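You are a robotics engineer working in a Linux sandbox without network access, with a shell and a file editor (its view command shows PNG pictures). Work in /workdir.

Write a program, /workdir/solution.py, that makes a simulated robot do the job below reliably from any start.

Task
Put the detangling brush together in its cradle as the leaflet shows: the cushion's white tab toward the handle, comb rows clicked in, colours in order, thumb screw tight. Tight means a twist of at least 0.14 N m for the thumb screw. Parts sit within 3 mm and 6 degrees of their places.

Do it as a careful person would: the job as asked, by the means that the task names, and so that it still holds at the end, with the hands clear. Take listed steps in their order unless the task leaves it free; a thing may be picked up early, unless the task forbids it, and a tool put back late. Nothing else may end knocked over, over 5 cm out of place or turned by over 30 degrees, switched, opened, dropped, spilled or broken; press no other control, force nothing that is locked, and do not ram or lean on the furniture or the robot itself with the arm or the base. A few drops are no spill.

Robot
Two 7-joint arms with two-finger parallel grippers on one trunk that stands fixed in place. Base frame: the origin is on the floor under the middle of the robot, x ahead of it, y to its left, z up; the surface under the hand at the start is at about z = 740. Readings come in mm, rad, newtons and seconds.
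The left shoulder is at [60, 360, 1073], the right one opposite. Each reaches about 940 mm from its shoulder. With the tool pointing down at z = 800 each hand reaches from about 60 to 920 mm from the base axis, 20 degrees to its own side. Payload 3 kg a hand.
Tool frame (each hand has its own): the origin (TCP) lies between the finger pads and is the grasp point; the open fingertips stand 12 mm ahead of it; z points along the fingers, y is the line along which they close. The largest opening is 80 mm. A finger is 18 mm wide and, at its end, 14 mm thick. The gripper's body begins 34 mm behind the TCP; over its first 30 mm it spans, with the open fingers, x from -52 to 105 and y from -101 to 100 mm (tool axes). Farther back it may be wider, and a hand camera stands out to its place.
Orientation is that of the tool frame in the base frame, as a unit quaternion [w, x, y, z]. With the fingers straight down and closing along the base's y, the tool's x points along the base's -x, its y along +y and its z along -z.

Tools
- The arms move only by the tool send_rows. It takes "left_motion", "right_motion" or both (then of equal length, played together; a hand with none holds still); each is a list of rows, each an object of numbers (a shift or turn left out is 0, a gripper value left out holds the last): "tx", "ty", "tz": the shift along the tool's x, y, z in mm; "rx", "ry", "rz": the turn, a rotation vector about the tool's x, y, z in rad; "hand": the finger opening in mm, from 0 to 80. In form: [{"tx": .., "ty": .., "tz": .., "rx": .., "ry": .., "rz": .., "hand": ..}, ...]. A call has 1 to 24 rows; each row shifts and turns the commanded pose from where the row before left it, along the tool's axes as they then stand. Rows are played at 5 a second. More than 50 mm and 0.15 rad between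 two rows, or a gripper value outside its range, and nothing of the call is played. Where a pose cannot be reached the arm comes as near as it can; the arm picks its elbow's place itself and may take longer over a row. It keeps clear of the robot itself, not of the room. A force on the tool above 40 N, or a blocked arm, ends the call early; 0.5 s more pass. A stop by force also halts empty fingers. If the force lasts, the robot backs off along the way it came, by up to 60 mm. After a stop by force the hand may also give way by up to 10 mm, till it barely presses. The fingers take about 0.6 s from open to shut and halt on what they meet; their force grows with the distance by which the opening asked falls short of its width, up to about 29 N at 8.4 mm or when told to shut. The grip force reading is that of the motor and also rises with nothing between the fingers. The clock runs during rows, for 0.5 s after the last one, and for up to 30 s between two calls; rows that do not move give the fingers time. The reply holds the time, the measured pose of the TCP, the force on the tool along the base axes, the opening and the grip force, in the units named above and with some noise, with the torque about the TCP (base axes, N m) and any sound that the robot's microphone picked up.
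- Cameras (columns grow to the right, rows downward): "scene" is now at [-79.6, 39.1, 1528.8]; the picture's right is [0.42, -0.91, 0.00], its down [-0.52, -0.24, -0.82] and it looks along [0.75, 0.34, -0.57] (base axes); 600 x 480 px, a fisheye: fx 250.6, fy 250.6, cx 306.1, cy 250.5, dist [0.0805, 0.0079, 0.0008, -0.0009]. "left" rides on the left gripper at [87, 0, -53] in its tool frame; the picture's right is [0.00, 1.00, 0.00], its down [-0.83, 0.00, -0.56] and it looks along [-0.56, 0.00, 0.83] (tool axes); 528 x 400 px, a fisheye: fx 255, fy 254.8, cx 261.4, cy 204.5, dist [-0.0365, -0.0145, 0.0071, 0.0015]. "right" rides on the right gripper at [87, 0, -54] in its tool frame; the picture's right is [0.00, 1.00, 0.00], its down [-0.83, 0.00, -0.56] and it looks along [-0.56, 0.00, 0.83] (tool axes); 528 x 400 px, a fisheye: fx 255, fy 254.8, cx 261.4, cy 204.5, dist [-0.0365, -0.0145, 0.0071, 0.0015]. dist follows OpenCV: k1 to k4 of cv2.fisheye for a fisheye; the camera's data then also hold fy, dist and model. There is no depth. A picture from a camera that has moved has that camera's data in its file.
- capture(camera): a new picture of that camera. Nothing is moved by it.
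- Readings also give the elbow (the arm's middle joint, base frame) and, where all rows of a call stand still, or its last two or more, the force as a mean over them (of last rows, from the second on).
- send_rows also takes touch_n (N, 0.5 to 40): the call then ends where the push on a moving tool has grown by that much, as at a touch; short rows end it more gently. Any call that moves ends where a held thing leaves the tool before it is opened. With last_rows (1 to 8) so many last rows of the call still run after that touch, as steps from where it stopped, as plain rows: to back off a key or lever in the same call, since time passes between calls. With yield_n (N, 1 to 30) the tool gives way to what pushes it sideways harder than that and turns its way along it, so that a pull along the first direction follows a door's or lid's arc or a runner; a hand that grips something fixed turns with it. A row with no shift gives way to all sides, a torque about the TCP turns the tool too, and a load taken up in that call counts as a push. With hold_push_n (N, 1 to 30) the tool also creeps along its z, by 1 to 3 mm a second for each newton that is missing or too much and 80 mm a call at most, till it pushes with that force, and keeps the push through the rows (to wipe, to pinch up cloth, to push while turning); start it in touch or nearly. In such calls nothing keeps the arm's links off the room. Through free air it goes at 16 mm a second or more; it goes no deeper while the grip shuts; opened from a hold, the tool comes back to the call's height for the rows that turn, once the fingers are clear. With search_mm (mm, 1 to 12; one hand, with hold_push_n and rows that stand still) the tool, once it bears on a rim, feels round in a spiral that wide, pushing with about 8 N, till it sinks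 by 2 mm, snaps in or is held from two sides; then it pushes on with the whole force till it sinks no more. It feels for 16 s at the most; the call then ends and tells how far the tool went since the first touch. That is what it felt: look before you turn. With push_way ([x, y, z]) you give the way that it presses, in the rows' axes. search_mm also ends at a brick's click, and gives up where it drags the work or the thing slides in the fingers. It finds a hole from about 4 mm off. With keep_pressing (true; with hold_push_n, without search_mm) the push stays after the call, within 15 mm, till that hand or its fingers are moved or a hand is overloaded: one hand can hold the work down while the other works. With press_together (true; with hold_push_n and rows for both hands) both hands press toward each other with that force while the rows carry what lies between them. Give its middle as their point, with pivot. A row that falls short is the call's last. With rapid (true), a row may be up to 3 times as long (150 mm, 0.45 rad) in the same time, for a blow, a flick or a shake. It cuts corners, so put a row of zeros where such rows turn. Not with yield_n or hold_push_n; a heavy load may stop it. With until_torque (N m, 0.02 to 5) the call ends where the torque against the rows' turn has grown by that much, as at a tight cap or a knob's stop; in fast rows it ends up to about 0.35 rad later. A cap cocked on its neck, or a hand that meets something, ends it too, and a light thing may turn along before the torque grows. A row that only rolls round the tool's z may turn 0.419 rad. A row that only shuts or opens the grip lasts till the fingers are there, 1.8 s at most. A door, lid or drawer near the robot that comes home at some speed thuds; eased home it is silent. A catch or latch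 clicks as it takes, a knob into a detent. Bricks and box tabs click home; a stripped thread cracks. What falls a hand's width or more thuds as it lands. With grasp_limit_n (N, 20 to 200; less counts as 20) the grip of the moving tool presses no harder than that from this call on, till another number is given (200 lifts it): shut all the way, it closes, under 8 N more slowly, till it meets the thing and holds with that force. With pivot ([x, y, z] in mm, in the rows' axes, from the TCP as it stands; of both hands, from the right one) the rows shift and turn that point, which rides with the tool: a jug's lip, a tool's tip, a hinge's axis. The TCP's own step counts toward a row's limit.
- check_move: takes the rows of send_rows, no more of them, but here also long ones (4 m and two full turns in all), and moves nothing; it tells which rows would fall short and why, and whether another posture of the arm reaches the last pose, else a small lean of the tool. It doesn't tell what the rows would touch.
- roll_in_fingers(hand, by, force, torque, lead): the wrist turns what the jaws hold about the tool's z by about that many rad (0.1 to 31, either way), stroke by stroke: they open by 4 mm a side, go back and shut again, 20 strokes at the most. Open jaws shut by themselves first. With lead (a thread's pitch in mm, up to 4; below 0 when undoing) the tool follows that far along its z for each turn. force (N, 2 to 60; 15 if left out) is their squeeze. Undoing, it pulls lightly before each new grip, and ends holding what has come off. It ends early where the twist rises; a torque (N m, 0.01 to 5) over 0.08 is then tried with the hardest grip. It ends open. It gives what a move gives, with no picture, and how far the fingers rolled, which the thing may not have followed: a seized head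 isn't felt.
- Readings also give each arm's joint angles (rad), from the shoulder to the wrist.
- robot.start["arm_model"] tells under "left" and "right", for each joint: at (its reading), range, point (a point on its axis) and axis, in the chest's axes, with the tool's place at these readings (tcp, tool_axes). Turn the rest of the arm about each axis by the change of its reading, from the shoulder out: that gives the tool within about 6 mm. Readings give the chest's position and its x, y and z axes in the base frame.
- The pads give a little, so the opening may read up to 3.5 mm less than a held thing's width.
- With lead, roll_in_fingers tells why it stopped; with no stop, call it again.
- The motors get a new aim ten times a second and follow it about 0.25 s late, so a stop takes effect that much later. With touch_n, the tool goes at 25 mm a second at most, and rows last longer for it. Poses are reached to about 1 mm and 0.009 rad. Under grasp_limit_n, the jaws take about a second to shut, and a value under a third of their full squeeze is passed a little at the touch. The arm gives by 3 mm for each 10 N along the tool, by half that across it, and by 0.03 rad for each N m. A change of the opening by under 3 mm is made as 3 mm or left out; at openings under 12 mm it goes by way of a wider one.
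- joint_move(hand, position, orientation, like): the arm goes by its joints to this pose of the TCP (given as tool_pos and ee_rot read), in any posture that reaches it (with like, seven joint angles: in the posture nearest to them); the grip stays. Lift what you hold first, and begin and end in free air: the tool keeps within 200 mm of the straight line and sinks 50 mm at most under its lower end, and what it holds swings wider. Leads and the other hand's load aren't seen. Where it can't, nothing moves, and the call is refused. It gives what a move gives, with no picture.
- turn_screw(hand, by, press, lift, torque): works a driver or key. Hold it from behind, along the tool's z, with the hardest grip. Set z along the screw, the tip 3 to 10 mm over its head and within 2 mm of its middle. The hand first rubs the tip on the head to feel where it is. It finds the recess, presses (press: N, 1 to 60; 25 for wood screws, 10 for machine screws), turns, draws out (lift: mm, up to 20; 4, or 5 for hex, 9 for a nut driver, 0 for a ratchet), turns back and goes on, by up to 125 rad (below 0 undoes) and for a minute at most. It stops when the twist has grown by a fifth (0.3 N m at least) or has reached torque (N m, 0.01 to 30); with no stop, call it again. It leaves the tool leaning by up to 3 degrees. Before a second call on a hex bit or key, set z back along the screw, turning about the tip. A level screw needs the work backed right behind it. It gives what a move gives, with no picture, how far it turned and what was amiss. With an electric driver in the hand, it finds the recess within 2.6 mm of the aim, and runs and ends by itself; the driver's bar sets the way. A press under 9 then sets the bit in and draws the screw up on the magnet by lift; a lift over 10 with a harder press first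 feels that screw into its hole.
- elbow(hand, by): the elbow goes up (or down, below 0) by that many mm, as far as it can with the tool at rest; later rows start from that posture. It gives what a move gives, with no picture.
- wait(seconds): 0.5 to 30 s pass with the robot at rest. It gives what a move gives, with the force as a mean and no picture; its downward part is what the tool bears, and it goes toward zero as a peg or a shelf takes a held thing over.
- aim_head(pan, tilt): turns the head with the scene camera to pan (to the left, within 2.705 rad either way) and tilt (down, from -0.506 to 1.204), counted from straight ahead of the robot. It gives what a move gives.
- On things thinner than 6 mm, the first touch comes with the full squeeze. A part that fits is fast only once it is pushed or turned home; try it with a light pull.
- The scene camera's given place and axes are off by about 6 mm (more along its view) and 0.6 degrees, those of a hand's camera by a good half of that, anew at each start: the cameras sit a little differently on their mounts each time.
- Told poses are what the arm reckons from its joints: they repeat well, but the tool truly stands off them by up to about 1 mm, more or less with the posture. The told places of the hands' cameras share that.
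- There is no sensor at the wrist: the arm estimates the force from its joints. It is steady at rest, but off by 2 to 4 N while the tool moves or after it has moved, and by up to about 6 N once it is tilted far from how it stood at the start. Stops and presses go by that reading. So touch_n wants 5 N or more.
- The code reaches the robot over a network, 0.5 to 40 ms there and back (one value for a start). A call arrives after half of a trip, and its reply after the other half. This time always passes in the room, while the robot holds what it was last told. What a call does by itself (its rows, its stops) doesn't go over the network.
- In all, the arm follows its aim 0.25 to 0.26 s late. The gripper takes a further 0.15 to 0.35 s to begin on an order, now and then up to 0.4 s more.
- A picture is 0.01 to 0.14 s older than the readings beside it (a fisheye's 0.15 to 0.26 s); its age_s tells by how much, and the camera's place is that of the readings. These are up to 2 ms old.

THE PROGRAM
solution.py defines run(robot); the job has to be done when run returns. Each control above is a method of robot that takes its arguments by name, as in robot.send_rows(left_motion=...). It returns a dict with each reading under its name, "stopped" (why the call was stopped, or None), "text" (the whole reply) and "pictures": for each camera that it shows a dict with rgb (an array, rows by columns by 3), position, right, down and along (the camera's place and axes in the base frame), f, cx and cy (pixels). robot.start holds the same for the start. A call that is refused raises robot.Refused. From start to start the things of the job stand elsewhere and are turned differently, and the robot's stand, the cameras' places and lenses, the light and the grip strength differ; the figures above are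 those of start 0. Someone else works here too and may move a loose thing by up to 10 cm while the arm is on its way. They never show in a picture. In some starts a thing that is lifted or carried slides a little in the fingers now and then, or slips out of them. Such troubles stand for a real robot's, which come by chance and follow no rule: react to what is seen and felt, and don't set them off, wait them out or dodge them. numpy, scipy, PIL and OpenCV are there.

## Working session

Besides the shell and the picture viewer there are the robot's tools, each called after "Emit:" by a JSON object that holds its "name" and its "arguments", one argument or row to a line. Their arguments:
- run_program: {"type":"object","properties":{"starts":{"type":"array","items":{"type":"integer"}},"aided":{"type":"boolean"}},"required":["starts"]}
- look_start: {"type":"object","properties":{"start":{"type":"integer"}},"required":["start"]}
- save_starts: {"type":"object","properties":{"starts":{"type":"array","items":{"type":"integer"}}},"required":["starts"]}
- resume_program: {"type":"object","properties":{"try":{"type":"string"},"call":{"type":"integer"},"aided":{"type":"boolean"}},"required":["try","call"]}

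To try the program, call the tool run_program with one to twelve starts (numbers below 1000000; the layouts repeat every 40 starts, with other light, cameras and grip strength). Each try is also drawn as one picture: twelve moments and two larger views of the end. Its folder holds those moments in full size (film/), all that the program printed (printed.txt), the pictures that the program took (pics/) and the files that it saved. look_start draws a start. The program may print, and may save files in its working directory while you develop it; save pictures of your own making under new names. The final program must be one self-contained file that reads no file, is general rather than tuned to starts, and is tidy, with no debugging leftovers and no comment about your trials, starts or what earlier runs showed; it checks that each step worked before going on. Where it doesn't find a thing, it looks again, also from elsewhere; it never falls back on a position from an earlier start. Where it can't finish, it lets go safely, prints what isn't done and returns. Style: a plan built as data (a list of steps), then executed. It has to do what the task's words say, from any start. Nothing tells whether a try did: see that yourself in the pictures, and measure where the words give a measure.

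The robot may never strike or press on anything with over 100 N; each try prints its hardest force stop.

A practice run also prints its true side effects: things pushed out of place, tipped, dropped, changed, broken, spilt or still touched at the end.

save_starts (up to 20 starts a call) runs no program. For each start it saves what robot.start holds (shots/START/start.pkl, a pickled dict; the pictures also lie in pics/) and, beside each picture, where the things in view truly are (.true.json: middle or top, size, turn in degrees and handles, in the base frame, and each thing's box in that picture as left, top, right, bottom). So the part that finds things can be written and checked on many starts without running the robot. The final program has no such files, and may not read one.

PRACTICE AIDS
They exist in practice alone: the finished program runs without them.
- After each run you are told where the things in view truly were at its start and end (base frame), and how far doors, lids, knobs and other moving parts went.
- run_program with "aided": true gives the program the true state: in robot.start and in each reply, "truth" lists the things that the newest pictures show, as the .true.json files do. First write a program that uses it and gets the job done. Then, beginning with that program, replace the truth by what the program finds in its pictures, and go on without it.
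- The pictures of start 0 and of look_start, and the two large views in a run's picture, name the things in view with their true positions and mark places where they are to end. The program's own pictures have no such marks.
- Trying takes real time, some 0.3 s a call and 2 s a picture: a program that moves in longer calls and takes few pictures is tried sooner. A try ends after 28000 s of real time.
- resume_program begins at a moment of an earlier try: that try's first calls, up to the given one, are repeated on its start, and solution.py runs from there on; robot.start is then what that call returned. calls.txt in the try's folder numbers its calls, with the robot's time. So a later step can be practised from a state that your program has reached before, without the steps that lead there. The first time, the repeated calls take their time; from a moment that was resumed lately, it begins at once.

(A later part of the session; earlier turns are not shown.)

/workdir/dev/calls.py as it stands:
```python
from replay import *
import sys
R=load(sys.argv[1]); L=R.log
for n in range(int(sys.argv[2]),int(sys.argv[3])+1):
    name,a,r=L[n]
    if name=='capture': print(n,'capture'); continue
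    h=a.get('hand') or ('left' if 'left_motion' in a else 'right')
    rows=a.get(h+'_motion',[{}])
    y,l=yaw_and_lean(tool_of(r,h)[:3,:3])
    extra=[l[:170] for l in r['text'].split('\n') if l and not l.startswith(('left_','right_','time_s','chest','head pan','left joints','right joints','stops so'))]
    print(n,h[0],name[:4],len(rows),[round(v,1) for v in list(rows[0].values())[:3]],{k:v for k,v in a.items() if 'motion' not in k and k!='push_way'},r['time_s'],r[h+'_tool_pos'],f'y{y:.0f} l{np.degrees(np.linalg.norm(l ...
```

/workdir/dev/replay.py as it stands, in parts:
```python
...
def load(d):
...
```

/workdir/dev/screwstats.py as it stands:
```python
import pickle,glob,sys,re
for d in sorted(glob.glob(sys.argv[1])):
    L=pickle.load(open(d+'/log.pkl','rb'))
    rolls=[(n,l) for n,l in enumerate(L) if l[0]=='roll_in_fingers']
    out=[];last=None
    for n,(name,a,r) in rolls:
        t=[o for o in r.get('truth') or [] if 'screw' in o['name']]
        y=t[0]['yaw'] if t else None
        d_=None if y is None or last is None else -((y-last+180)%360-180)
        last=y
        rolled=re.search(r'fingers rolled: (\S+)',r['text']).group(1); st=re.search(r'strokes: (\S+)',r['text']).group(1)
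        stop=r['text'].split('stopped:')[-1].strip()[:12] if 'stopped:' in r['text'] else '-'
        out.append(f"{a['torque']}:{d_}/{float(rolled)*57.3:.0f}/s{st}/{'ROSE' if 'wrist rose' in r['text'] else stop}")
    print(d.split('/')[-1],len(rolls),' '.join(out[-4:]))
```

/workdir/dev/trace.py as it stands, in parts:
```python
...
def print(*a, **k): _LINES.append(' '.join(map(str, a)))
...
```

```bash
cd /workdir; grep -n -B6 -A6 'heard: pop' runs/027_start71/trace.txt runs/025_start59/trace.txt | cut -c1-330; ./py dev/calls.py runs/027_start71 560 625 2>&1 | cut -c1-330
```

```text
runs/027_start71/trace.txt-113-      #550 send_rows {'touch_n': 6.0} [591.8, -51.9, 798.8] F [0.6, -0.5, 0.1] op 20.6 ['stopped in row 8 (right hand): TOUCH']
runs/027_start71/trace.txt-114-      #551 send_rows {'hold_push_n': 6.0, 'search_mm': 3} [590.5, -54.9, 788.1] F [0.5, -0.9, -0.1] op 20.6 ['the right tool went since the first touch: [-1.1, -3.4, -10.5]', 'stopped in row 6 (right hand): it sank and bears again, or is held from two sides']
runs/027_start71/trace.txt-115-   #555 sits -> True thumb screw [590.5 -43.1 774.4] r0/90  err [-0.5  1.9  1.4] ttilt 0
runs/027_start71/trace.txt-116-#555 t910 tighten 
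runs/027_start71/trace.txt-117-   #559 screw_gap -> 3.8 thumb screw [589.5 -43.6 772.1] r0/90  err [-1.5  1.4 -0.9] ttilt 0
runs/027_start71/trace.txt-118-      #614 roll_in_fingers {'hand': 'right', 'by': 1.3962634015954636, 'force': 15, 'torque': 0.18, 'lead': 1.0} [590.9, -44.6, 785.5] F [0.5, 0.7, 0.8] op 33.0 ['fingers rolled: 0.384', 'strokes: 2', 'stopped: the twist at the wrist rose to the torque asked for']
runs/027_start71/trace.txt:119:      #615 send_rows {} [590.6, -42.7, 785.9] F [1.1, -0.8, 0.3] op 33.0 ['heard: pop']
runs/027_start71/trace.txt-120-      #616 roll_in_fingers {'hand': 'right', 'by': 1.3962634015954636, 'force': 15, 'torque': 0.22, 'lead': 1.0} [589.6, -42.7, 785.6] F [0.2, 1.3, -0.1] op 33.8 ['fingers rolled: 0.035', 'strokes: 2', 'stopped: the twist at the wrist rose to the torque asked for']
runs/027_start71/trace.txt-121-   #620 screw_gap -> -1.6 thumb screw [589.8 -44.  766.8] r0/90  err [-1.2  2.  -2.2] ttilt 0
runs/027_start71/trace.txt-122-   #620 tighten -> tight
runs/027_start71/trace.txt-123-   TWIST 33 [0.04, 0.04, 0.01, -0.02, -0.09, -0.11, -0.12, -0.04, -0.04, -0.02, -0.04, -0.02, -0.09, -0.08, -0.12, -0.11, -0.11, -0.1, -0.09, -0.09, -0.11, -0.07, -0.03, -0.06] [-116.0, -116.0, -116.0, -116.0, -116.0, -116.0, -116.0, -116.0, -116.0, -116.0, -116.0, -116.0, -116.0, -116.0, -116.0, -
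runs/027_start71/trace.txt-124-   TWIST 0 [0.02, 0.09, 0.1, 0.17, 0.16, 0.14, 0.11, 0.14, 0.12, 0.07, 0.09, 0.05, 0.01, -0.01, 0.03, 0.02, 0.03, 0.01, 0.01, 0.01, 0.04, 0.05, 0.02, 0.07] [-117.0, -117.0, -117.0, -118.0, -119.0, -119.0, -119.0, -120.0, -120.0, -120.0, -120.0, -121.0, -121.0, -121.0, -121.0, -121.0, -121.0, -121.0
runs/027_start71/trace.txt-125-   TWIST 33 [-0.26, -0.22, -0.19, -0.15, -0.14, -0.14, -0.14, -0.12, -0.13, -0.12, -0.14, -0.11, -0.16, -0.11, -0.06, -0.07, -0.09, -0.1, -0.1, -0.15, -0.14, -0.09, -0.06, -0.08] [-123.0, -123.0, -123.0, -123.0, -123.0, -123.0, -123.0, -123.0, -123.0, -123.0, -123.0, -123.0, -123.0, -123.0, -123.0,
--
runs/025_start59/trace.txt-97-      #511 send_rows {'touch_n': 6.0} [640.3, -50.8, 797.4] F [-3.0, -1.5, 0.6] op 20.7 ['stopped in row 8 (right hand): TOUCH']
runs/025_start59/trace.txt-98-      #512 send_rows {'hold_push_n': 6.0, 'search_mm': 3} [640.6, -53.7, 786.7] F [-2.7, -1.8, 1.1] op 20.7 ['the right tool went since the first touch: [0.1, -2.9, -10.2]', 'stopped in row 6 (right hand): it sank and bears again, or is held from two sides']
runs/025_start59/trace.txt-99-   #516 sits -> True thumb screw [639.4 -45.6 774.3] r0/90  err [-0.6 -0.6  1.3] ttilt 0
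runs/025_start59/trace.txt-100-#516 t863 tighten 
runs/025_start59/trace.txt-101-   #520 screw_gap -> 3.8 thumb screw [639.6 -45.2 772.1] r0/90  err [-0.4 -0.2 -0.9] ttilt 0
runs/025_start59/trace.txt-102-      #577 roll_in_fingers {'hand': 'right', 'by': 1.3962634015954636, 'force': 15, 'torque': 0.18, 'lead': 1.0} [640.2, -45.4, 787.0] F [-1.1, -1.6, 0.2] op 32.9 ['fingers rolled: 0.035', 'strokes: 2', 'stopped: the twist at the wrist rose to the torque asked for']
runs/025_start59/trace.txt:103:      #579 roll_in_fingers {'hand': 'right', 'by': 1.3962634015954636, 'force': 15, 'torque': 0.22, 'lead': 1.0} [643.9, -46.4, 787.3] F [-0.5, -3.6, 1.6] op 32.2 ['heard: pop', 'fingers rolled: 1.396', 'strokes: 3']
runs/025_start59/trace.txt-104-      #581 roll_in_fingers {'hand': 'right', 'by': 1.3962634015954636, 'force': 15, 'torque': 0.22, 'lead': 1.0} [641.3, -42.2, 785.3] F [-0.1, -1.0, 1.3] op 32.9 ['fingers rolled: 0.663', 'strokes: 2', 'stopped: the twist at the wrist rose to the torque asked for']
runs/025_start59/trace.txt-105-   #585 screw_gap -> -2.0 thumb screw [639.8 -45.4 766.4] r0/90  err [-1.2  0.6 -2.6] ttilt 0
runs/025_start59/trace.txt-106-   #585 tighten -> tight
runs/025_start59/trace.txt-107-   #589 sits -> True red row [639.5  49.6 776.7] r1/0  err [-0.5 -1.4 -0.3] ttilt 0
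runs/025_start59/trace.txt-108-   #589 sits -> True orange row [639.6  33.5 776.6] r1/0  err [-0.4 -1.5 -0.4] ttilt 0
runs/025_start59/trace.txt-109-   #589 sits -> True yellow row [639.7  17.5 776.5] r1/0  err [-0.3 -1.5 -0.5] ttilt 0
560 r send 14 [-0.0, 0.0, 1.9] {'touch_n': 6.0} 917.8 [590.9, -43.3, 789.5] y130 l0 [-0.5, 0.4, 0.7] 32.6  
561 r send 1 [-0.1, 0.0, -0.1] {} 918.5 [590.9, -43.3, 789.6] y130 l0 [-0.4, 0.3, 0.6] 32.6  
562 r roll 1 [] {'hand': 'right', 'by': 1.3962634015954636, 'force': 15, 'torque': 0.18, 'lead': 1.0} 926.0 [591.0, -43.3, 789.2] y50 l0 [0.2, 0.6, 0.2] 32.6 ['fingers rolled: 1.396', 'strokes: 2'] 
563 r send 11 [0.0, 0.1, -0.0] {} 928.7 [590.7, -43.5, 789.9] y130 l0 [1.8, 0.0, -0.2] 32.8  
564 r roll 1 [] {'hand': 'right', 'by': 1.3962634015954636, 'force': 15, 'torque': 0.18, 'lead': 1.0} 936.2 [591.6, -44.1, 789.4] y50 l0 [0.2, 0.3, 0.6] 33.0 ['fingers rolled: 1.396', 'strokes: 2'] 
565 r send 12 [-0.0, 0.1, -0.0] {} 939.1 [590.0, -43.1, 789.6] y131 l0 [0.7, 0.1, -0.5] 33.0  
566 r roll 1 [] {'hand': 'right', 'by': 1.3962634015954636, 'force': 15, 'torque': 0.18, 'lead': 1.0} 946.6 [591.3, -43.8, 789.6] y50 l0 [0.8, 0.8, -0.6] 33.0 ['fingers rolled: 1.396', 'strokes: 2'] 
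567 r send 11 [-0.0, 0.1, 0.0] {} 949.3 [590.2, -42.4, 789.5] y131 l0 [0.6, 0.6, -1.5] 33.0  
568 r roll 1 [] {'hand': 'right', 'by': 1.3962634015954636, 'force': 15, 'torque': 0.18, 'lead': 1.0} 956.8 [591.1, -43.5, 788.9] y50 l0 [0.4, 0.7, -0.5] 32.8 ['fingers rolled: 1.396', 'strokes: 2'] 
569 r send 11 [0.0, 0.1, -0.0] {} 959.5 [591.3, -43.1, 789.1] y131 l0 [0.7, -2.6, 0.7] 32.6  
570 r roll 1 [] {'hand': 'right', 'by': 1.3962634015954636, 'force': 15, 'torque': 0.18, 'lead': 1.0} 967.0 [591.5, -43.5, 788.8] y50 l0 [0.9, 0.2, -0.5] 32.8 ['fingers rolled: 1.396', 'strokes: 2'] 
571 r send 11 [0.0, 0.1, 0.0] {} 969.7 [590.8, -43.7, 788.8] y130 l0 [0.9, -0.5, -0.1] 32.8  
572 r roll 1 [] {'hand': 'right', 'by': 1.3962634015954636, 'force': 15, 'torque': 0.18, 'lead': 1.0} 977.3 [591.3, -43.8, 789.9] y50 l0 [0.3, 0.7, 0.4] 33.0 ['fingers rolled: 1.396', 'strokes: 2'] 
573 r send 11 [-0.0, 0.1, 0.1] {} 980.0 [591.2, -43.7, 787.9] y131 l0 [1.0, 0.0, 1.0] 33.1  
574 r roll 1 [] {'hand': 'right', 'by': 1.3962634015954636, 'force': 15, 'torque': 0.18, 'lead': 1.0} 987.5 [591.2, -44.0, 788.4] y50 l0 [-0.8, 0.9, 0.5] 33.0 ['fingers rolled: 1.396', 'strokes: 2'] 
575 r send 11 [-0.0, 0.1, 0.0] {} 990.2 [591.3, -43.3, 788.0] y131 l0 [-0.1, -2.6, 0.8] 32.6  
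576 r roll 1 [] {'hand': 'right', 'by': 1.3962634015954636, 'force': 15, 'torque': 0.18, 'lead': 1.0} 997.7 [591.7, -44.5, 788.7] y50 l0 [0.0, 0.6, -0.6] 33.0 ['fingers rolled: 1.396', 'strokes: 2'] 
577 r send 11 [-0.0, 0.2, 0.1] {} 1000.4 [590.9, -43.0, 787.5] y130 l0 [3.2, -1.2, 0.4] 33.3  
578 r roll 1 [] {'hand': 'right', 'by': 1.3962634015954636, 'force': 15, 'torque': 0.18, 'lead': 1.0} 1007.9 [591.6, -43.5, 787.4] y51 l0 [0.3, -0.1, -0.8] 33.0 ['fingers rolled: 1.396', 'strokes: 2'] 
579 r send 11 [0.0, 0.1, -0.0] {} 1010.6 [591.1, -43.3, 787.2] y130 l0 [0.5, -1.5, 0.0] 32.8  
580 r roll 1 [] {'hand': 'right', 'by': 1.3962634015954636, 'force': 15, 'torque': 0.18, 'lead': 1.0} 1017.8 [591.6, -44.1, 787.7] y50 l0 [-0.7, -0.5, -0.5] 32.8 ['fingers rolled: 1.396', 'strokes: 2'] 
581 r send 11 [-0.0, 0.1, 0.0] {} 1020.6 [590.6, -43.7, 788.0] y130 l0 [2.4, -1.5, 0.7] 32.6  
582 r roll 1 [] {'hand': 'right', 'by': 1.3962634015954636, 'force': 15, 'torque': 0.18, 'lead': 1.0} 1028.0 [591.5, -44.6, 787.8] y50 l0 [-0.1, -0.3, -0.2] 32.8 ['fingers rolled: 1.396', 'strokes: 2'] 
583 r send 11 [-0.0, 0.2, 0.0] {} 1030.8 [591.1, -43.1, 787.8] y130 l0 [2.3, -0.1, 0.7] 33.0  
584 r roll 1 [] {'hand': 'right', 'by': 1.3962634015954636, 'force': 15, 'torque': 0.18, 'lead': 1.0} 1038.4 [591.2, -43.5, 787.6] y50 l0 [0.6, 1.1, -0.6] 33.0 ['fingers rolled: 1.396', 'strokes: 2'] 
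585 r send 11 [0.0, 0.1, 0.0] {} 1041.2 [591.2, -43.6, 788.4] y130 l0 [0.9, -0.8, 1.9] 33.0  
586 r roll 1 [] {'hand': 'right', 'by': 1.3962634015954636, 'force': 15, 'torque': 0.18, 'lead': 1.0} 1048.3 [591.5, -44.0, 788.1] y50 l0 [0.4, -0.2, 0.7] 33.0 ['fingers rolled: 1.396', 'strokes: 2'] 
587 r send 12 [-0.0, 0.1, 0.1] {} 1051.3 [591.1, -42.9, 787.4] y130 l0 [1.2, -2.3, -0.6] 32.8  
588 r roll 1 [] {'hand': 'right', 'by': 1.3962634015954636, 'force': 15, 'torque': 0.18, 'lead': 1.0} 1058.8 [592.2, -44.0, 787.0] y51 l0 [1.5, 0.0, 0.6] 32.8 ['fingers rolled: 1.396', 'strokes: 2'] 
589 r send 11 [0.0, 0.2, 0.0] {} 1061.5 [590.5, -43.5, 788.2] y130 l1 [2.1, -0.8, 0.6] 33.0  
590 r roll 1 [] {'hand': 'right', 'by': 1.3962634015954636, 'force': 15, 'torque': 0.18, 'lead': 1.0} 1069.0 [591.2, -43.7, 787.7] y50 l0 [0.2, 1.1, -0.4] 33.0 ['fingers rolled: 1.396', 'strokes: 2'] 
591 r send 11 [-0.0, 0.1, 0.1] {} 1071.7 [591.2, -43.4, 786.3] y130 l0 [1.8, -0.9, -1.1] 33.1  
592 r roll 1 [] {'hand': 'right', 'by': 1.3962634015954636, 'force': 15, 'torque': 0.18, 'lead': 1.0} 1079.2 [592.0, -44.5, 787.1] y50 l0 [0.6, 1.0, -1.2] 32.8 ['fingers rolled: 1.396', 'strokes: 2'] 
593 r send 11 [-0.0, 0.2, 0.1] {} 1081.9 [590.8, -43.6, 785.5] y130 l0 [2.8, -0.5, -0.1] 33.0  
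594 r roll 1 [] {'hand': 'right', 'by': 1.3962634015954636, 'force': 15, 'torque': 0.18, 'lead': 1.0} 1089.5 [591.6, -43.7, 785.7] y50 l0 [1.8, 0.4, 0.2] 33.0 ['fingers rolled: 1.396', 'strokes: 2'] 
595 r send 11 [0.0, 0.1, -0.0] {} 1092.2 [590.8, -43.8, 785.8] y131 l0 [0.1, -0.8, 0.2] 32.8  
596 r roll 1 [] {'hand': 'right', 'by': 1.3962634015954636, 'force': 15, 'torque': 0.18, 'lead': 1.0} 1099.7 [591.3, -44.5, 786.1] y50 l0 [0.9, 0.1, -0.2] 33.0 ['fingers rolled: 1.396', 'strokes: 2'] 
597 r send 11 [-0.1, 0.1, -0.0] {} 1102.4 [591.2, -43.5, 785.6] y130 l0 [1.0, -1.4, 0.2] 32.8  
598 r roll 1 [] {'hand': 'right', 'by': 1.3962634015954636, 'force': 15, 'torque': 0.18, 'lead': 1.0} 1110.0 [592.1, -44.3, 785.4] y50 l0 [0.0, 1.2, -0.5] 33.0 ['fingers rolled: 1.396', 'strokes: 2'] 
599 r send 11 [0.0, 0.2, -0.1] {} 1112.7 [590.3, -43.1, 787.1] y130 l0 [3.1, 0.1, -0.3] 33.3  
600 r roll 1 [] {'hand': 'right', 'by': 1.3962634015954636, 'force': 15, 'torque': 0.18, 'lead': 1.0} 1120.2 [591.4, -44.1, 786.6] y50 l0 [0.8, 0.9, -0.8] 32.6 ['fingers rolled: 1.396', 'strokes: 2'] 
601 r send 11 [-0.0, 0.1, 0.0] {} 1122.9 [590.6, -43.2, 787.0] y130 l0 [1.7, -0.6, 0.6] 32.8  
602 r roll 1 [] {'hand': 'right', 'by': 1.3962634015954636, 'force': 15, 'torque': 0.18, 'lead': 1.0} 1130.4 [590.9, -44.0, 786.7] y50 l0 [0.4, 0.7, 0.3] 33.0 ['fingers rolled: 1.396', 'strokes: 2'] 
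603 r send 11 [-0.0, 0.1, 0.1] {} 1133.1 [591.2, -43.3, 785.2] y130 l0 [0.8, -0.3, 0.2] 33.0  
604 r roll 1 [] {'hand': 'right', 'by': 1.3962634015954636, 'force': 15, 'torque': 0.18, 'lead': 1.0} 1140.6 [591.4, -43.9, 785.9] y50 l0 [0.2, 1.5, -0.2] 32.8 ['fingers rolled: 1.396', 'strokes: 2'] 
605 r send 11 [-0.0, 0.1, -0.0] {} 1143.3 [591.3, -43.2, 785.9] y131 l0 [2.3, -1.1, -0.4] 33.0  
606 r roll 1 [] {'hand': 'right', 'by': 1.3962634015954636, 'force': 15, 'torque': 0.18, 'lead': 1.0} 1150.6 [590.6, -44.7, 785.9] y50 l0 [0.1, -0.3, 0.0] 32.8 ['fingers rolled: 1.396', 'strokes: 2'] 
607 r send 11 [-0.1, 0.1, -0.0] {} 1153.3 [591.4, -43.2, 786.3] y130 l0 [2.1, -1.2, 1.6] 33.0  
608 r roll 1 [] {'hand': 'right', 'by': 1.3962634015954636, 'force': 15, 'torque': 0.18, 'lead': 1.0} 1160.8 [590.9, -43.5, 786.8] y50 l0 [-0.1, 0.2, -0.5] 33.0 ['fingers rolled: 1.396', 'strokes: 2'] 
609 r send 11 [-0.0, 0.1, 0.1] {} 1163.5 [591.1, -43.7, 785.1] y130 l0 [0.5, 0.6, 0.6] 32.8  
610 r roll 1 [] {'hand': 'right', 'by': 1.3962634015954636, 'force': 15, 'torque': 0.18, 'lead': 1.0} 1171.4 [590.6, -44.2, 785.2] y50 l0 [1.1, 0.0, 0.2] 32.8 ['fingers rolled: 1.396', 'strokes: 2'] 
611 r send 12 [-0.1, 0.1, -0.1] {} 1174.4 [591.4, -43.5, 786.5] y131 l0 [1.2, -2.9, 0.4] 32.6  
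612 r roll 1 [] {'hand': 'right', 'by': 1.3962634015954636, 'force': 15, 'torque': 0.18, 'lead': 1.0} 1181.8 [590.9, -43.4, 787.0] y50 l0 [1.1, 0.3, 0.1] 32.8 ['fingers rolled: 1.396', 'strokes: 2'] 
613 r send 11 [0.0, 0.0, 0.1] {} 1184.6 [591.3, -43.7, 785.6] y130 l0 [-0.2, -0.7, 0.4] 32.6  
614 r roll 1 [] {'hand': 'right', 'by': 1.3962634015954636, 'force': 15, 'torque': 0.18, 'lead': 1.0} 1197.2 [590.9, -44.6, 785.5] y99 l0 [0.5, 0.7, 0.8] 33.0 ['fingers rolled: 0.384', 'strokes: 2', 'stopped: the twist at the wrist rose to the torque asked for'] 
615 r send 5 [-0.3, 0.0, -0.1] {} 1198.8 [590.6, -42.7, 785.9] y130 l0 [1.1, -0.8, 0.3] 33.0 ['heard: pop'] 
616 r roll 1 [] {'hand': 'right', 'by': 1.3962634015954636, 'force': 15, 'torque': 0.22, 'lead': 1.0} 1211.2 [589.6, -42.7, 785.6] y114 l0 [0.2, 1.3, -0.1] 33.8 ['fingers rolled: 0.035', 'strokes: 2', 'stopped: the twist at the wrist rose to the torque asked for'] 
617 r send 2 [-0.0, 0.0, -10.0] {} 1212.2 [589.3, -42.4, 805.0] y114 l0 [0.2, 1.4, -1.7] 33.8  
618 r send 3 [0.3, -0.2, -3.6] {} 1213.3 [591.0, -43.2, 816.7] y131 l0 [0.4, 0.8, -0.6] 33.8  
619 r send 2 [0.0] {} 1214.3 [590.8, -43.0, 816.6] y130 l0 [0.3, 0.7, -0.4] 33.8  
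620 capture
621 r send 11 [-0.0, 0.0, 2.8] {} 1217.1 [590.8, -42.9, 785.9] y120 l0 [-0.1, 0.2, 0.6] 33.8  
622 r send 1 [-0.0, 0.1, -0.0] {} 1217.8 [590.6, -43.0, 785.6] y120 l0 [-0.1, 0.2, 0.4] 33.8  
623 r send 3 [33.0] {} 1219.0 [590.7, -43.0, 785.7] y120 l0 [-0.2, 0.1, 0.3] 33.8  
624 r send 3 [0.0] {} 1220.1 [590.7, -43.0, 785.6] y120 l0 [-0.1, 0.1, 0.4] 33.8  
625 r send 2 [0.0] {} 1221.0 [590.7, -43.1, 785.6] y119 l0 [0.4, -0.5, 1.5] 33.8  
```

```bash
cd /workdir; cat dev/src/g_plan*; ./py dev/calls.py runs/025_start59 574 586 2>&1 | cut -c1-330
```

```text
# ---------------------------------------------------------------- choosing the next move

LOW_CLUTTER, TALL_CLUTTER = 42.0, 150.0     # heights taken for things outside the kit; large ones may be tall
MARGINS = 5.0, 3.5, 2.5, 1.5                # room on each side of a finger, the most wished for first
PITCHES = 0, 10, -10, 20, -20, 30, -30
TIP_FROM, TIP_TO = 51, -35                  # the pitches between which the hand can tip a part on the table
STEEP_YAWS = 90, 75, 105, 60, 120           # the right hand's yaws at such a pitch
TOPPLES = turn('y', -108), turn('x', 40), turn('x', -40)      # the hand's swings that right an overturned cushion
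STAGE, SIDING = (-170, -130), (-150, 160)   # from the brush: where parts are turned, and where they are put aside

# A move takes a part by `grasp` (the tool's pose in the part's frame) from the pose `origin` to the pose `goal`.
Move = namedtuple('Move', 'purpose part arm grasp width margin origin goal')


class Relief:
    """A height map of the table with these things on it, in cells of a millimetre."""
    SIZE = np.array([800, 1500])

    def __init__(self, bench, things, large=LOW_CLUTTER):
        self.origin = bench.back.middle[:2] - self.SIZE / 2
        heights = np.zeros(self.SIZE, np.float32)
        np.maximum.at(heights, self.cells(bench.clutter), np.where(bench.large, large, LOW_CLUTTER))
        heights = cv2.dilate(heights, np.ones((7, 7), np.uint8))
        behind = 6 - bench.before_leaflet(np.moveaxis(np.indices(self.SIZE), 0, -1) + self.origin)
        heights = np.maximum(heights, behind / np.tan(np.radians(LEAFLET_LEAN))).astype(np.float32) + bench.table
        for thing in things:
            points = thing.skin()
            np.maximum.at(heights, self.cells(points), points[:, 2] + 1)
        self.maps = {0: heights}

    def cells(self, points):
        return tuple(np.clip(np.round(points[..., :2] - self.origin), 0, self.SIZE - 1).astype(int).T)

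    def clearance(self, points, margin):
        """The least height of these points over whatever lies within `margin` of them."""
        if margin not in self.maps:
            span = np.arange(-int(margin), int(margin) + 1)
            self.maps[margin] = cv2.dilate(self.maps[0], (np.hypot(span, span[:, None]) <= margin).astype(np.uint8))
        return float((points[:, 2] - self.maps[margin][self.cells(points)]).min())

    def room(self, tool, opening, margin):
        """How far the hand could sink from this pose."""
        return min(self.clearance(apply(tool, finger_points(opening)), margin),
                   self.clearance(apply(tool, GRIPPER_POINTS), max(margin, 8)))


def grasp_pose(where, hold, flip, pitch):
    """The tool's pose for a hold from above on a part at `where`; None if the hold's line is too steep."""
    across = flip * where[:3, :3] @ hold.axis
    if abs(across[2]) > 0.72:
        return None
    ahead = unit(np.cross(UP, across))
    down = np.cross(ahead, across)
    rotation = np.column_stack([ahead, across, down]) @ turn('y', pitch)
    touch = rotation @ (-9 * np.clip(pitch / 40, -1, 1), 0, 12)
    lowest = max(rotation @ (side * 9, 0, 12) @ down for side in (-1, 1))
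    sink = touch @ down - lowest + hold.depth
    return pose(apply(where, hold.point) + ahead * hold.lead - touch + down * sink, rotation)


class Planner:
    """Finds the move that brings one part nearer to its place, with the other things lying as they do now."""

    def __init__(self, bench, arms, part, *without):
        self.bench, self.arms, self.part, self.kind = bench, arms, part, part.kind
        self.others = bench.things(part, *without)
        self.relief = Relief(bench, self.others)

    @cached_property
    def loose_relief(self):
        return Relief(self.bench, [thing for thing in self.others if thing in self.bench.loose()])

    def grasps(self, where, holds, pitches):
        """The ways to take the part at `where` that have reach and room, the best first, as moves with no goal."""
        options = []
        for hold, flip, pitch in product(holds, (1, -1), pitches):
            tool = grasp_pose(where, hold, flip, pitch)
            steep = pitch > max(PITCHES)
            if tool is None or steep and abs(wrap(yaw_and_lean(tool[:3, :3])[0] - STEEP_YAWS[0])) > 40:
                continue
            grasp = inverse(where) @ tool
            cost = (hold.cost + 0.25 * abs(pitch) + 0.6 * hold.width * abs(tool[2, 1])
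                    + 15 * sum(near(grasp, other, 6, 15) for other in self.part.failed))
            for number, arm in enumerate(self.arms[:1] if steep else self.arms):
                if arm.reaches(tool):
                    handy = cost + 4 * number + abs(arm.twist(tool) + 45 * arm.side) / 90
                    options += [(3 * margin - handy, Move(None, self.part, arm, grasp, hold.width, margin, where, None))
                                for margin in (MARGINS[:1] if steep else MARGINS)]
        return (move for _, move in ranked(options) if self.has_room(where, move, move.margin))

    def has_room(self, where, move, margin):
        return self.relief.room(where @ move.grasp, move.width + 2 * move.margin, margin) > 0.5

    def fitting(self, where):
        """Straight into its seat, with the camera over the brush's handle if the part allows."""
        rest = nearest_rest(self.kind, where)
        if rest.number != self.kind.ready or rest.degrees > 12:
            return None
        homes = [self.bench.home(self.part) @ pose(rotation=twin) for twin in twins(self.kind.symmetry)]
        for move in self.grasps(where, [self.kind.hold], [self.kind.pitch]):
            goal = max(homes, key=lambda home: (home @ move.grasp)[:3, 0] @ self.bench.back.pose[:3, 0])
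            tool = goal @ move.grasp
            if tool[2, 2] < -0.7 and move.arm.reaches(tool) and self.loose_relief.room(tool, move.width + 8, 3.5) > 0.5:
                return move._replace(purpose='fit', goal=goal)

    def swung(self, move, swing):
        """The part's pose on the table at its old place, after a turn of the hand about the tool's axes."""
        place = [*apply(move.origin, self.kind.shape.box.mean(0))[:2], self.bench.table]
        return resting(self.kind.shape, (move.origin @ move.grasp)[:3, :3] @ swing @ move.grasp[:3, :3].T, place)

    def tipping(self, where):
        """A quarter turn about the line of the fingers, toward the way of lying from which it is fitted."""
        now = nearest_rest(self.kind, where)
        if now.number == self.kind.ready or now.degrees > 12:
            return None
        for move in self.grasps(where, [hold for hold in self.kind.holds if hold.cost < 15], [TIP_FROM]):
            goal = self.swung(move, turn('y', TIP_TO - TIP_FROM))
            then, tool = nearest_rest(self.kind, goal), goal @ move.grasp
            if then.degrees < 8 and then.number in {self.kind.ready, 0} - {now.number} and move.arm.reaches(tool):
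                room = self.relief.room(tool, move.width + 16, move.margin)
                if room > 0.5:
                    return move._replace(purpose='tip', goal=goal)
                if room > -7 and then.number != self.kind.ready:
                    return move._replace(purpose='shift', goal=shifted(goal, UP * (1 - room)))

    def toppling(self, where):
        """For an overturned cushion with room round it: onto an edge from which it falls the right way up."""
        shape = self.kind.shape
        if shape is not CUSHION or where[2, 2] > 0.4 or self.relief.clearance(apply(where, shape.skin[0]), 45) < -3:
            return None
        for move in self.grasps(where, self.kind.holds, (TIP_FROM, 0)):
            for goal in (self.swung(move, swing) for swing in TOPPLES):
                tool = goal @ move.grasp
                if (goal[2, 2] > 0.28 and move.arm.reaches(tool)
                        and self.relief.room(tool, move.width + 10, move.margin) > 0.5):
                    return move._replace(purpose='shift', goal=goal)

    def onward(self, where):
        return self.fitting(where) or self.tipping(where) or self.toppling(where)

    def free_poses(self, where, offset, level=True):
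        """Poses on free wood near an offset from the brush, those with most room first.

        The part lies in the way that is nearest to `where` or, if it is not to be level, is tilted as it is there.
        """
        wished = self.bench.back.pose[:3, 3] + [*offset, 0]
        places = (wished + lattice(np.arange(-60, 101, 20), np.arange(-160, 161, 20), 0)).reshape(-1, 3)
        free = cv2.distanceTransform((self.relief.maps[0] < self.bench.table + 1).astype(np.uint8), cv2.DIST_L2, 3)
        merits = np.minimum(free[self.relief.cells(places)], 125) - 0.15 * np.linalg.norm(places - wished, axis=1)
        entries = [(merit, place) for merit, place in zip(merits, places) if self.bench.on_wood(place) > 50]
        if level:
            rest = nearest_rest(self.kind, where)
            rotation = self.kind.rests[rest.number] @ rest.pose[:3, :3].T @ where[:3, :3]
            yaws = STEEP_YAWS if self.kind.symmetry < 360 else (-90, -45, -135, 0, 180)
        else:
            rotation, yaws = where[:3, :3], (0, 45, -45)
        poses = [resting(self.kind.shape, turn('z', yaw) @ rotation, place)
                 for _, place in distinct(entries, lambda a, b: np.linalg.norm(a[1] - b[1]) > 30, 8) for yaw in yaws]
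        return [goal for goal in poses if self.relief.clearance(apply(goal, self.kind.shape.skin[0]), 8) > -1]

    def placing(self, moves, goals):
        """The first of these moves that can end at one of these poses, or a few mm over it."""
        for move, goal in ((move, goal) for move in moves for goal in goals):
            if move.arm.reaches(goal @ move.grasp):
                room = self.relief.room(goal @ move.grasp, move.width + 10, MARGINS[0])
                if room > -5:
                    return move._replace(purpose='shift', goal=shifted(goal, UP * max(0.0, 1 - room)))

    def shifting(self, offset):
        """To a free place, if possible one from which it can go on."""
        where = self.part.pose
        moves = list(islice(self.grasps(where, self.kind.holds, PITCHES), 40))
        goals = self.free_poses(where, offset) if moves else []
        return (self.placing(moves, [goal for goal in goals if offset == STAGE and self.onward(goal)])
                or self.placing(moves, goals) or self.placing(moves, self.free_poses(where, offset, level=False)))

    def dragging(self):
        """Over the table under the shut fingertips, to a place where there is room to take it."""
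        where, skin = self.part.pose, self.part.skin()
        top = skin[skin[:, 2] > skin[:, 2].max() - 1.5]
        spot = apply(inverse(where), top[np.linalg.norm(top - top.mean(0), axis=1).argmin()])
        presses = [Hold(spot, turn('z', yaw) @ LEFT @ where[:3, :3], 0, 0, 0) for yaw in range(0, 180, 15)]
        presses = list(islice(self.grasps(where, presses, PITCHES), 20))
        core = skin - 1.5 * unit((skin - self.part.middle) * (1, 1, 0))     # at a pinch it may graze other things
        for margin, length, yaw in product((3, 0), (30, 55, 80, 110, 145, 180), range(0, 360, 15)):
            steps = [turn('z', yaw) @ self.bench.back.pose[:3, 0] * by for by in range(length, 0, -5)]
            path = [shifted(where, step) for step in steps]
            if (all(self.relief.clearance(core + step, margin) > -1.5 for step in steps)
                    and self.bench.on_wood(path[0][:3, 3]) > 25
                    and any(move.margin == MARGINS[0] and self.has_room(path[0], move, 10)
                            for move in self.grasps(path[0], self.kind.holds, PITCHES[:3]))):
                for move in presses:
                    if all(move.arm.reaches(at @ move.grasp) and self.has_room(at, move, move.margin) for at in path):
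                        return move._replace(purpose='drag', goal=path[0])

    def best(self):
        return self.onward(self.part.pose) or self.shifting(STAGE)


def next_move(bench, arms, part):
    """A move for the part, or one that first takes away what lies on it, on its seat or in the way."""
    def put_aside(parts):
        return next(filter(None, (Planner(bench, arms, other).shifting(SIDING) for other in parts)), None)

    def within(distance):
        return [other for other in sorted(distances, key=distances.get) if distances[other] < distance]

    distances = {other: part.distance(other.skin(5)).min() for other in bench.loose()
                 if other is not part and other.pose is not None}
    leaning = [other for other in within(1) if other.rest.degrees > 5]
    planner = Planner(bench, arms, part)
    return (put_aside(other for other in within(np.inf) if other in leaning or bench.on_brush(other))
            or planner.best()
            or put_aside(other for other in within(60) if Planner(bench, arms, part, other).best())
            or planner.dragging()
            or put_aside(within(120)))
574 r send 11 [0.1, 0.1, 0.1] {} 1138.0 [640.0, -45.7, 785.1] y130 l0 [-1.1, -0.7, -0.3] 32.9  
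575 r roll 1 [] {'hand': 'right', 'by': 1.3962634015954636, 'force': 15, 'torque': 0.18, 'lead': 1.0} 1145.4 [640.5, -45.8, 785.1] y50 l0 [-0.8, -0.9, 0.6] 32.9 ['fingers rolled: 1.396', 'strokes: 2'] 
576 r send 11 [0.0, 0.1, -0.1] {} 1148.2 [639.0, -46.4, 786.4] y130 l0 [-1.2, -1.7, -0.2] 32.9  
577 r roll 1 [] {'hand': 'right', 'by': 1.3962634015954636, 'force': 15, 'torque': 0.18, 'lead': 1.0} 1160.3 [640.2, -45.4, 787.0] y117 l0 [-1.1, -1.6, 0.2] 32.9 ['fingers rolled: 0.035', 'strokes: 2', 'stopped: the twist at the wrist rose to the torque asked for'] 
578 r send 2 [-0.1, 0.4, 0.5] {} 1161.3 [639.2, -46.4, 785.3] y130 l0 [-0.3, -0.8, 0.4] 32.9  
579 r roll 1 [] {'hand': 'right', 'by': 1.3962634015954636, 'force': 15, 'torque': 0.22, 'lead': 1.0} 1178.2 [643.9, -46.4, 787.3] y35 l0 [-0.5, -3.6, 1.6] 32.2 ['heard: pop', 'fingers rolled: 1.396', 'strokes: 3'] 
580 r send 13 [0.2, 0.3, 0.1] {} 1181.4 [638.5, -44.5, 785.0] y130 l0 [-0.7, -1.1, 0.2] 32.9  
581 r roll 1 [] {'hand': 'right', 'by': 1.3962634015954636, 'force': 15, 'torque': 0.22, 'lead': 1.0} 1196.4 [641.3, -42.2, 785.3] y88 l0 [-0.1, -1.0, 1.3] 32.9 ['fingers rolled: 0.663', 'strokes: 2', 'stopped: the twist at the wrist rose to the torque asked for'] 
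582 r send 2 [-0.0, -0.0, -10.0] {} 1197.3 [641.0, -43.0, 805.9] y88 l0 [-0.1, -1.0, -0.6] 32.9  
583 r send 6 [0.5, 0.3, -1.8] {} 1199.1 [639.0, -45.0, 816.2] y130 l0 [-1.0, -0.3, 1.1] 32.9  
584 r send 2 [0.0] {} 1200.0 [639.1, -45.2, 816.1] y130 l0 [-1.1, -0.1, 1.2] 32.9  
585 capture
586 r send 1 [0.0, 0.0, -4.7] {} 1201.0 [639.1, -45.1, 820.7] y130 l0 [-1.1, -0.3, 0.2] 32.9  
```

```bash
cd /workdir; grep -n -A14 'def finger_points' dev/src/*; grep -n -B1 -A8 '^GRIPPER_POINTS\|^FINGER' dev/src/*; ./py dev/screwstats.py 'runs/02[5-7]_start*' | cut -c1-200; grep -n -B3 -A3 'heard: pop' runs/021_start25/trace.txt runs/020_start23/trace.txt | cut -c1-300
```

```text
dev/src/b_shapes.py:199:def finger_points(opening):
dev/src/b_shapes.py-200-    return np.vstack([(FINGER_POINTS + LEFT * opening / 2) * (1, side, 1) for side in (-1, 1)])
dev/src/b_shapes.py-191-# The gripper as boxes in the tool frame: one shut finger, and the body with its camera and the wrist.
dev/src/b_shapes.py:192:FINGER = [((-9, 0, -8), (9, 14, 12)), ((-10, 0, -18), (10, 20, -8)), ((-10.5, 2, -40), (10.5, 28, -18))]
dev/src/b_shapes.py-193-GRIPPER = [((-32, -102, -100), (32, 102, -34)), ((-52, -50, -110), (0, 50, -45)), ((0, -50, -110), (75, 50, -35)),
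dev/src/b_shapes.py-194-           ((75, -50, -110), (93, 50, -47)), ((93, -50, -110), (105, 50, -57)), ((-60, -60, -230), (60, 60, -110))]
dev/src/b_shapes.py:195:FINGER_POINTS = np.vstack([shell(low, high, 2) for low, high in FINGER])
dev/src/b_shapes.py:196:GRIPPER_POINTS = np.vstack([shell(low, high, 8) for low, high in GRIPPER])
dev/src/b_shapes.py-197-
dev/src/b_shapes.py-198-
dev/src/b_shapes.py-199-def finger_points(opening):
dev/src/b_shapes.py-200-    return np.vstack([(FINGER_POINTS + LEFT * opening / 2) * (1, side, 1) for side in (-1, 1)])
025_start48 28 0.18:81.0/80/s2/- 0.18:79.0/80/s2/- 0.18:80.0/61/s3/ROSE 0.22:7.0/54/s2/ROSE
025_start49 0 
025_start50 29 0.18:81.0/80/s2/- 0.18:79.0/80/s2/- 0.18:14.0/2/s2/ROSE 0.22:2.0/2/s2/ROSE
025_start51 29 0.18:80.0/80/s2/- 0.18:67.0/80/s2/- 0.18:1.0/2/s2/ROSE 0.22:3.0/2/s2/ROSE
025_start52 28 0.18:84.0/80/s2/- 0.18:80.0/80/s2/- 0.18:36.0/22/s2/ROSE 0.22:3.0/2/s2/ROSE
025_start53 28 0.18:81.0/80/s2/- 0.18:83.0/80/s2/- 0.18:61.0/42/s2/ROSE 0.22:5.0/2/s2/ROSE
025_start54 29 0.18:79.0/80/s2/- 0.18:79.0/80/s2/- 0.18:17.0/2/s2/ROSE 0.22:-2.0/2/s2/ROSE
025_start55 29 0.18:80.0/80/s2/- 0.18:80.0/80/s2/- 0.18:15.0/2/s2/ROSE 0.22:4.0/12/s2/ROSE
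025_start56 29 0.18:80.0/80/s2/- 0.18:80.0/80/s2/- 0.18:20.0/34/s2/ROSE 0.22:3.0/38/s2/ROSE
025_start57 29 0.18:80.0/80/s2/- 0.18:79.0/80/s2/- 0.18:21.0/12/s2/ROSE 0.22:3.0/2/s2/ROSE
025_start58 28 0.18:79.0/80/s2/- 0.18:80.0/80/s2/- 0.18:81.0/60/s3/ROSE 0.22:3.0/24/s2/ROSE
025_start59 30 0.18:80.0/80/s2/- 0.18:14.0/2/s2/ROSE 0.22:4.0/80/s3/- 0.22:-0.0/38/s2/ROSE
026_start49 29 0.18:83.0/80/s2/- 0.18:79.0/80/s2/- 0.18:13.0/2/s2/ROSE 0.22:3.0/2/s2/ROSE
026_start60 29 0.18:80.0/80/s2/- 0.18:80.0/80/s2/- 0.18:15.0/12/s2/ROSE 0.22:7.0/2/s2/ROSE
026_start61 28 0.18:81.0/80/s2/- 0.18:82.0/80/s2/- 0.18:39.0/44/s2/ROSE 0.22:2.0/20/s2/ROSE
026_start62 29 0.18:80.0/80/s2/- 0.18:80.0/80/s2/- 0.18:7.0/2/s2/ROSE 0.22:4.0/2/s2/ROSE
026_start63 29 0.18:80.0/80/s2/- 0.18:82.0/61/s3/ROSE 0.22:2.0/80/s3/- 0.22:-0.0/32/s2/ROSE
026_start64 29 0.18:80.0/80/s2/- 0.18:79.0/80/s2/- 0.18:16.0/38/s2/ROSE 0.22:3.0/23/s2/ROSE
026_start65 29 0.18:80.0/80/s2/- 0.18:80.0/80/s2/- 0.18:11.0/2/s2/ROSE 0.22:3.0/19/s2/ROSE
026_start66 28 0.18:80.0/80/s2/- 0.18:84.0/80/s2/- 0.18:47.0/48/s2/ROSE 0.22:5.0/2/s2/ROSE
026_start67 29 0.18:80.0/80/s2/- 0.18:80.0/80/s2/- 0.18:-0.0/2/s2/ROSE 0.22:2.0/2/s2/ROSE
026_start68 29 0.18:82.0/80/s2/- 0.18:51.0/42/s2/ROSE 0.22:5.0/80/s3/- 0.22:-0.0/23/s2/ROSE
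026_start69 29 0.18:80.0/80/s2/- 0.18:79.0/80/s2/- 0.18:15.0/2/s2/ROSE 0.22:2.0/2/s2/ROSE
026_start70 29 0.18:80.0/80/s2/- 0.18:80.0/80/s2/- 0.18:13.0/2/s2/ROSE 0.22:4.0/2/s2/ROSE
027_start71 28 0.18:83.0/80/s2/- 0.18:81.0/80/s2/- 0.18:34.0/22/s2/ROSE 0.22:2.0/2/s2/ROSE
027_start72 29 0.18:80.0/80/s2/- 0.18:80.0/80/s2/- 0.18:-1.0/2/s2/ROSE 0.22:9.0/17/s2/ROSE
027_start74 29 0.18:80.0/80/s2/- 0.18:81.0/80/s2/- 0.18:4.0/2/s2/ROSE 0.22:5.0/2/s2/ROSE
027_start80 29 0.18:81.0/80/s2/- 0.18:78.0/80/s2/- 0.18:17.0/2/s2/ROSE 0.22:1.0/2/s2/ROSE
027_start81 29 0.18:80.0/80/s2/- 0.18:80.0/80/s2/- 0.18:8.0/2/s2/ROSE 0.22:3.0/11/s2/ROSE
027_start82 0 
027_start83 28 0.18:83.0/80/s2/- 0.18:82.0/80/s2/- 0.18:59.0/42/s2/ROSE 0.22:2.0/2/s2/ROSE
027_start84 29 0.18:82.0/80/s2/- 0.18:81.0/80/s2/- 0.18:14.0/2/s2/ROSE 0.22:2.0/2/s2/ROSE
027_start85 28 0.18:82.0/80/s2/- 0.18:81.0/80/s2/- 0.18:41.0/48/s2/ROSE 0.22:1.0/2/s2/ROSE
027_start86 28 0.18:81.0/80/s2/- 0.18:81.0/80/s2/- 0.18:46.0/37/s2/ROSE 0.22:5.0/2/s2/ROSE
027_start87 29 0.18:80.0/80/s2/- 0.18:80.0/80/s2/- 0.18:14.0/2/s2/ROSE 0.22:1.0/2/s2/ROSE
027_start89 29 0.18:80.0/80/s2/- 0.18:66.0/80/s2/- 0.18:1.0/2/s2/ROSE 0.22:3.0/38/s2/ROSE
runs/021_start25/trace.txt-119-   #541 sits -> True thumb screw [591.4   7.  774.1] r0/90  err [-0.6  2.   1.1] ttilt 0
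runs/021_start25/trace.txt-120-#541 t821 tighten 
runs/021_start25/trace.txt-121-   #545 screw_gap -> 3.7 thumb screw [589.9   6.3 771.8] r0/90  err [-2.1  1.3 -1.2] ttilt 0
runs/021_start25/trace.txt:122:      #554 roll_in_fingers {'hand': 'right', 'by': 1.3962634015954636, 'force': 15, 'torque': 0.18, 'lead': 1.0} [590.6, 7.2, 788.5] F [-1.2, 0.6, -0.2] op 32.8 ['heard: pop', 'fingers rolled: 1.396', 'strokes: 2']
runs/021_start25/trace.txt-123-      #555 send_rows {} [591.7, 6.2, 788.7] F [-0.9, 0.1, 0.7] op 32.8 ['heard: snap']
runs/021_start25/trace.txt-124-      #600 roll_in_fingers {'hand': 'right', 'by': 1.3962634015954636, 'force': 15, 'torque': 0.18, 'lead': 1.0} [590.1, 6.2, 786.4] F [0.0, -0.3, -1.4] op 33.0 ['fingers rolled: 0.559', 'strokes: 2', 'stopped: the twist at the wrist rose to the torque asked for']
runs/021_start25/trace.txt-125-      #602 roll_in_fingers {'hand': 'right', 'by': 1.3962634015954636, 'force': 15, 'torque': 0.22, 'lead': 1.0} [590.4, 6.1, 785.8] F [-0.7, 0.5, -0.4] op 33.8 ['fingers rolled: 0.035', 'strokes: 2', 'stopped: the twist at the wrist rose to the torque asked for']
--
runs/020_start23/trace.txt-70-#327 t539 recover op 36.0 held True
runs/020_start23/trace.txt-71-      #333 send_rows {'touch_n': 6.0} [420.6, -192.2, 767.2] F [-1.3, -2.1, 2.0] op 36.0 ['stopped in row 14 (right hand): TOUCH']
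runs/020_start23/trace.txt-72-#335 t553 approach fit right w36.5 m5.0 lean 0 yellow row [ 419.9 -191.8  756.5] r1/0  err [-0.1 -0.8 -3.5] ttilt 0
runs/020_start23/trace.txt:73:      #344 send_rows {} [420.1, -189.4, 765.7] F [-0.4, -2.3, 7.0] op 36.2 ['heard: pop']
runs/020_start23/trace.txt-74-   #344 pick -> op 36.2
runs/020_start23/trace.txt-75-   #348 sight: inhand [-0.01 -0.5  -3.67] [0.2 2.7 0.2] back [-0.08 -0.98] seat [0. 0.] home [590.6  18.7 782. ]
runs/020_start23/trace.txt-76-   #352 sight: inhand [ 0.37  0.71 -0.67] [ 0.2  0.4 -0.3] back [ 0.47 -0.36] seat [-0.  0.] home [590.4  18.9 781.3]
```

```bash
cd /workdir; cat > /tmp/snd.py <<'E'
import pickle,glob,collections
tot=collections.Counter()
for d in sorted(glob.glob('runs/02[3-7]_start*')):
    try: L=pickle.load(open(d+'/log.pkl','rb'))
    except Exception: continue
    c=collections.Counter(l for n,a,r in L for l in r['text'].split('\n') if l.startswith('heard'))
    tot+=c
    if c.get('heard: snap')!=5 or len(c)>2: print(d,dict(c))
print(tot)
E
./py /tmp/snd.py; cat dev/ed.py
```

```text
runs/023_start45 {}
runs/023_start77 {'heard: snap': 4}
runs/025_start49 {'heard: snap': 4}
Counter({'heard: snap': 238, 'heard: pop': 2, 'heard: thud': 1})
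P='/workdir/dev/src/'
import glob
def path(k): return glob.glob(P+k+'_*.py')[0] if len(k)==1 else k
def sub(k, old, new):
    p=path(k); s=open(p).read(); assert s.count(old)==1,(p,old,s.count(old)); open(p,'w').write(s.replace(old,new))
def cut(k, a, b, new):
    p=path(k); s=open(p).read(); assert s.count(a)==1,(p,a,s.count(a)); i=s.index(a); j=s.index(b,i) if b else len(s); open(p,'w').write(s[:i]+new+s[j:])
```

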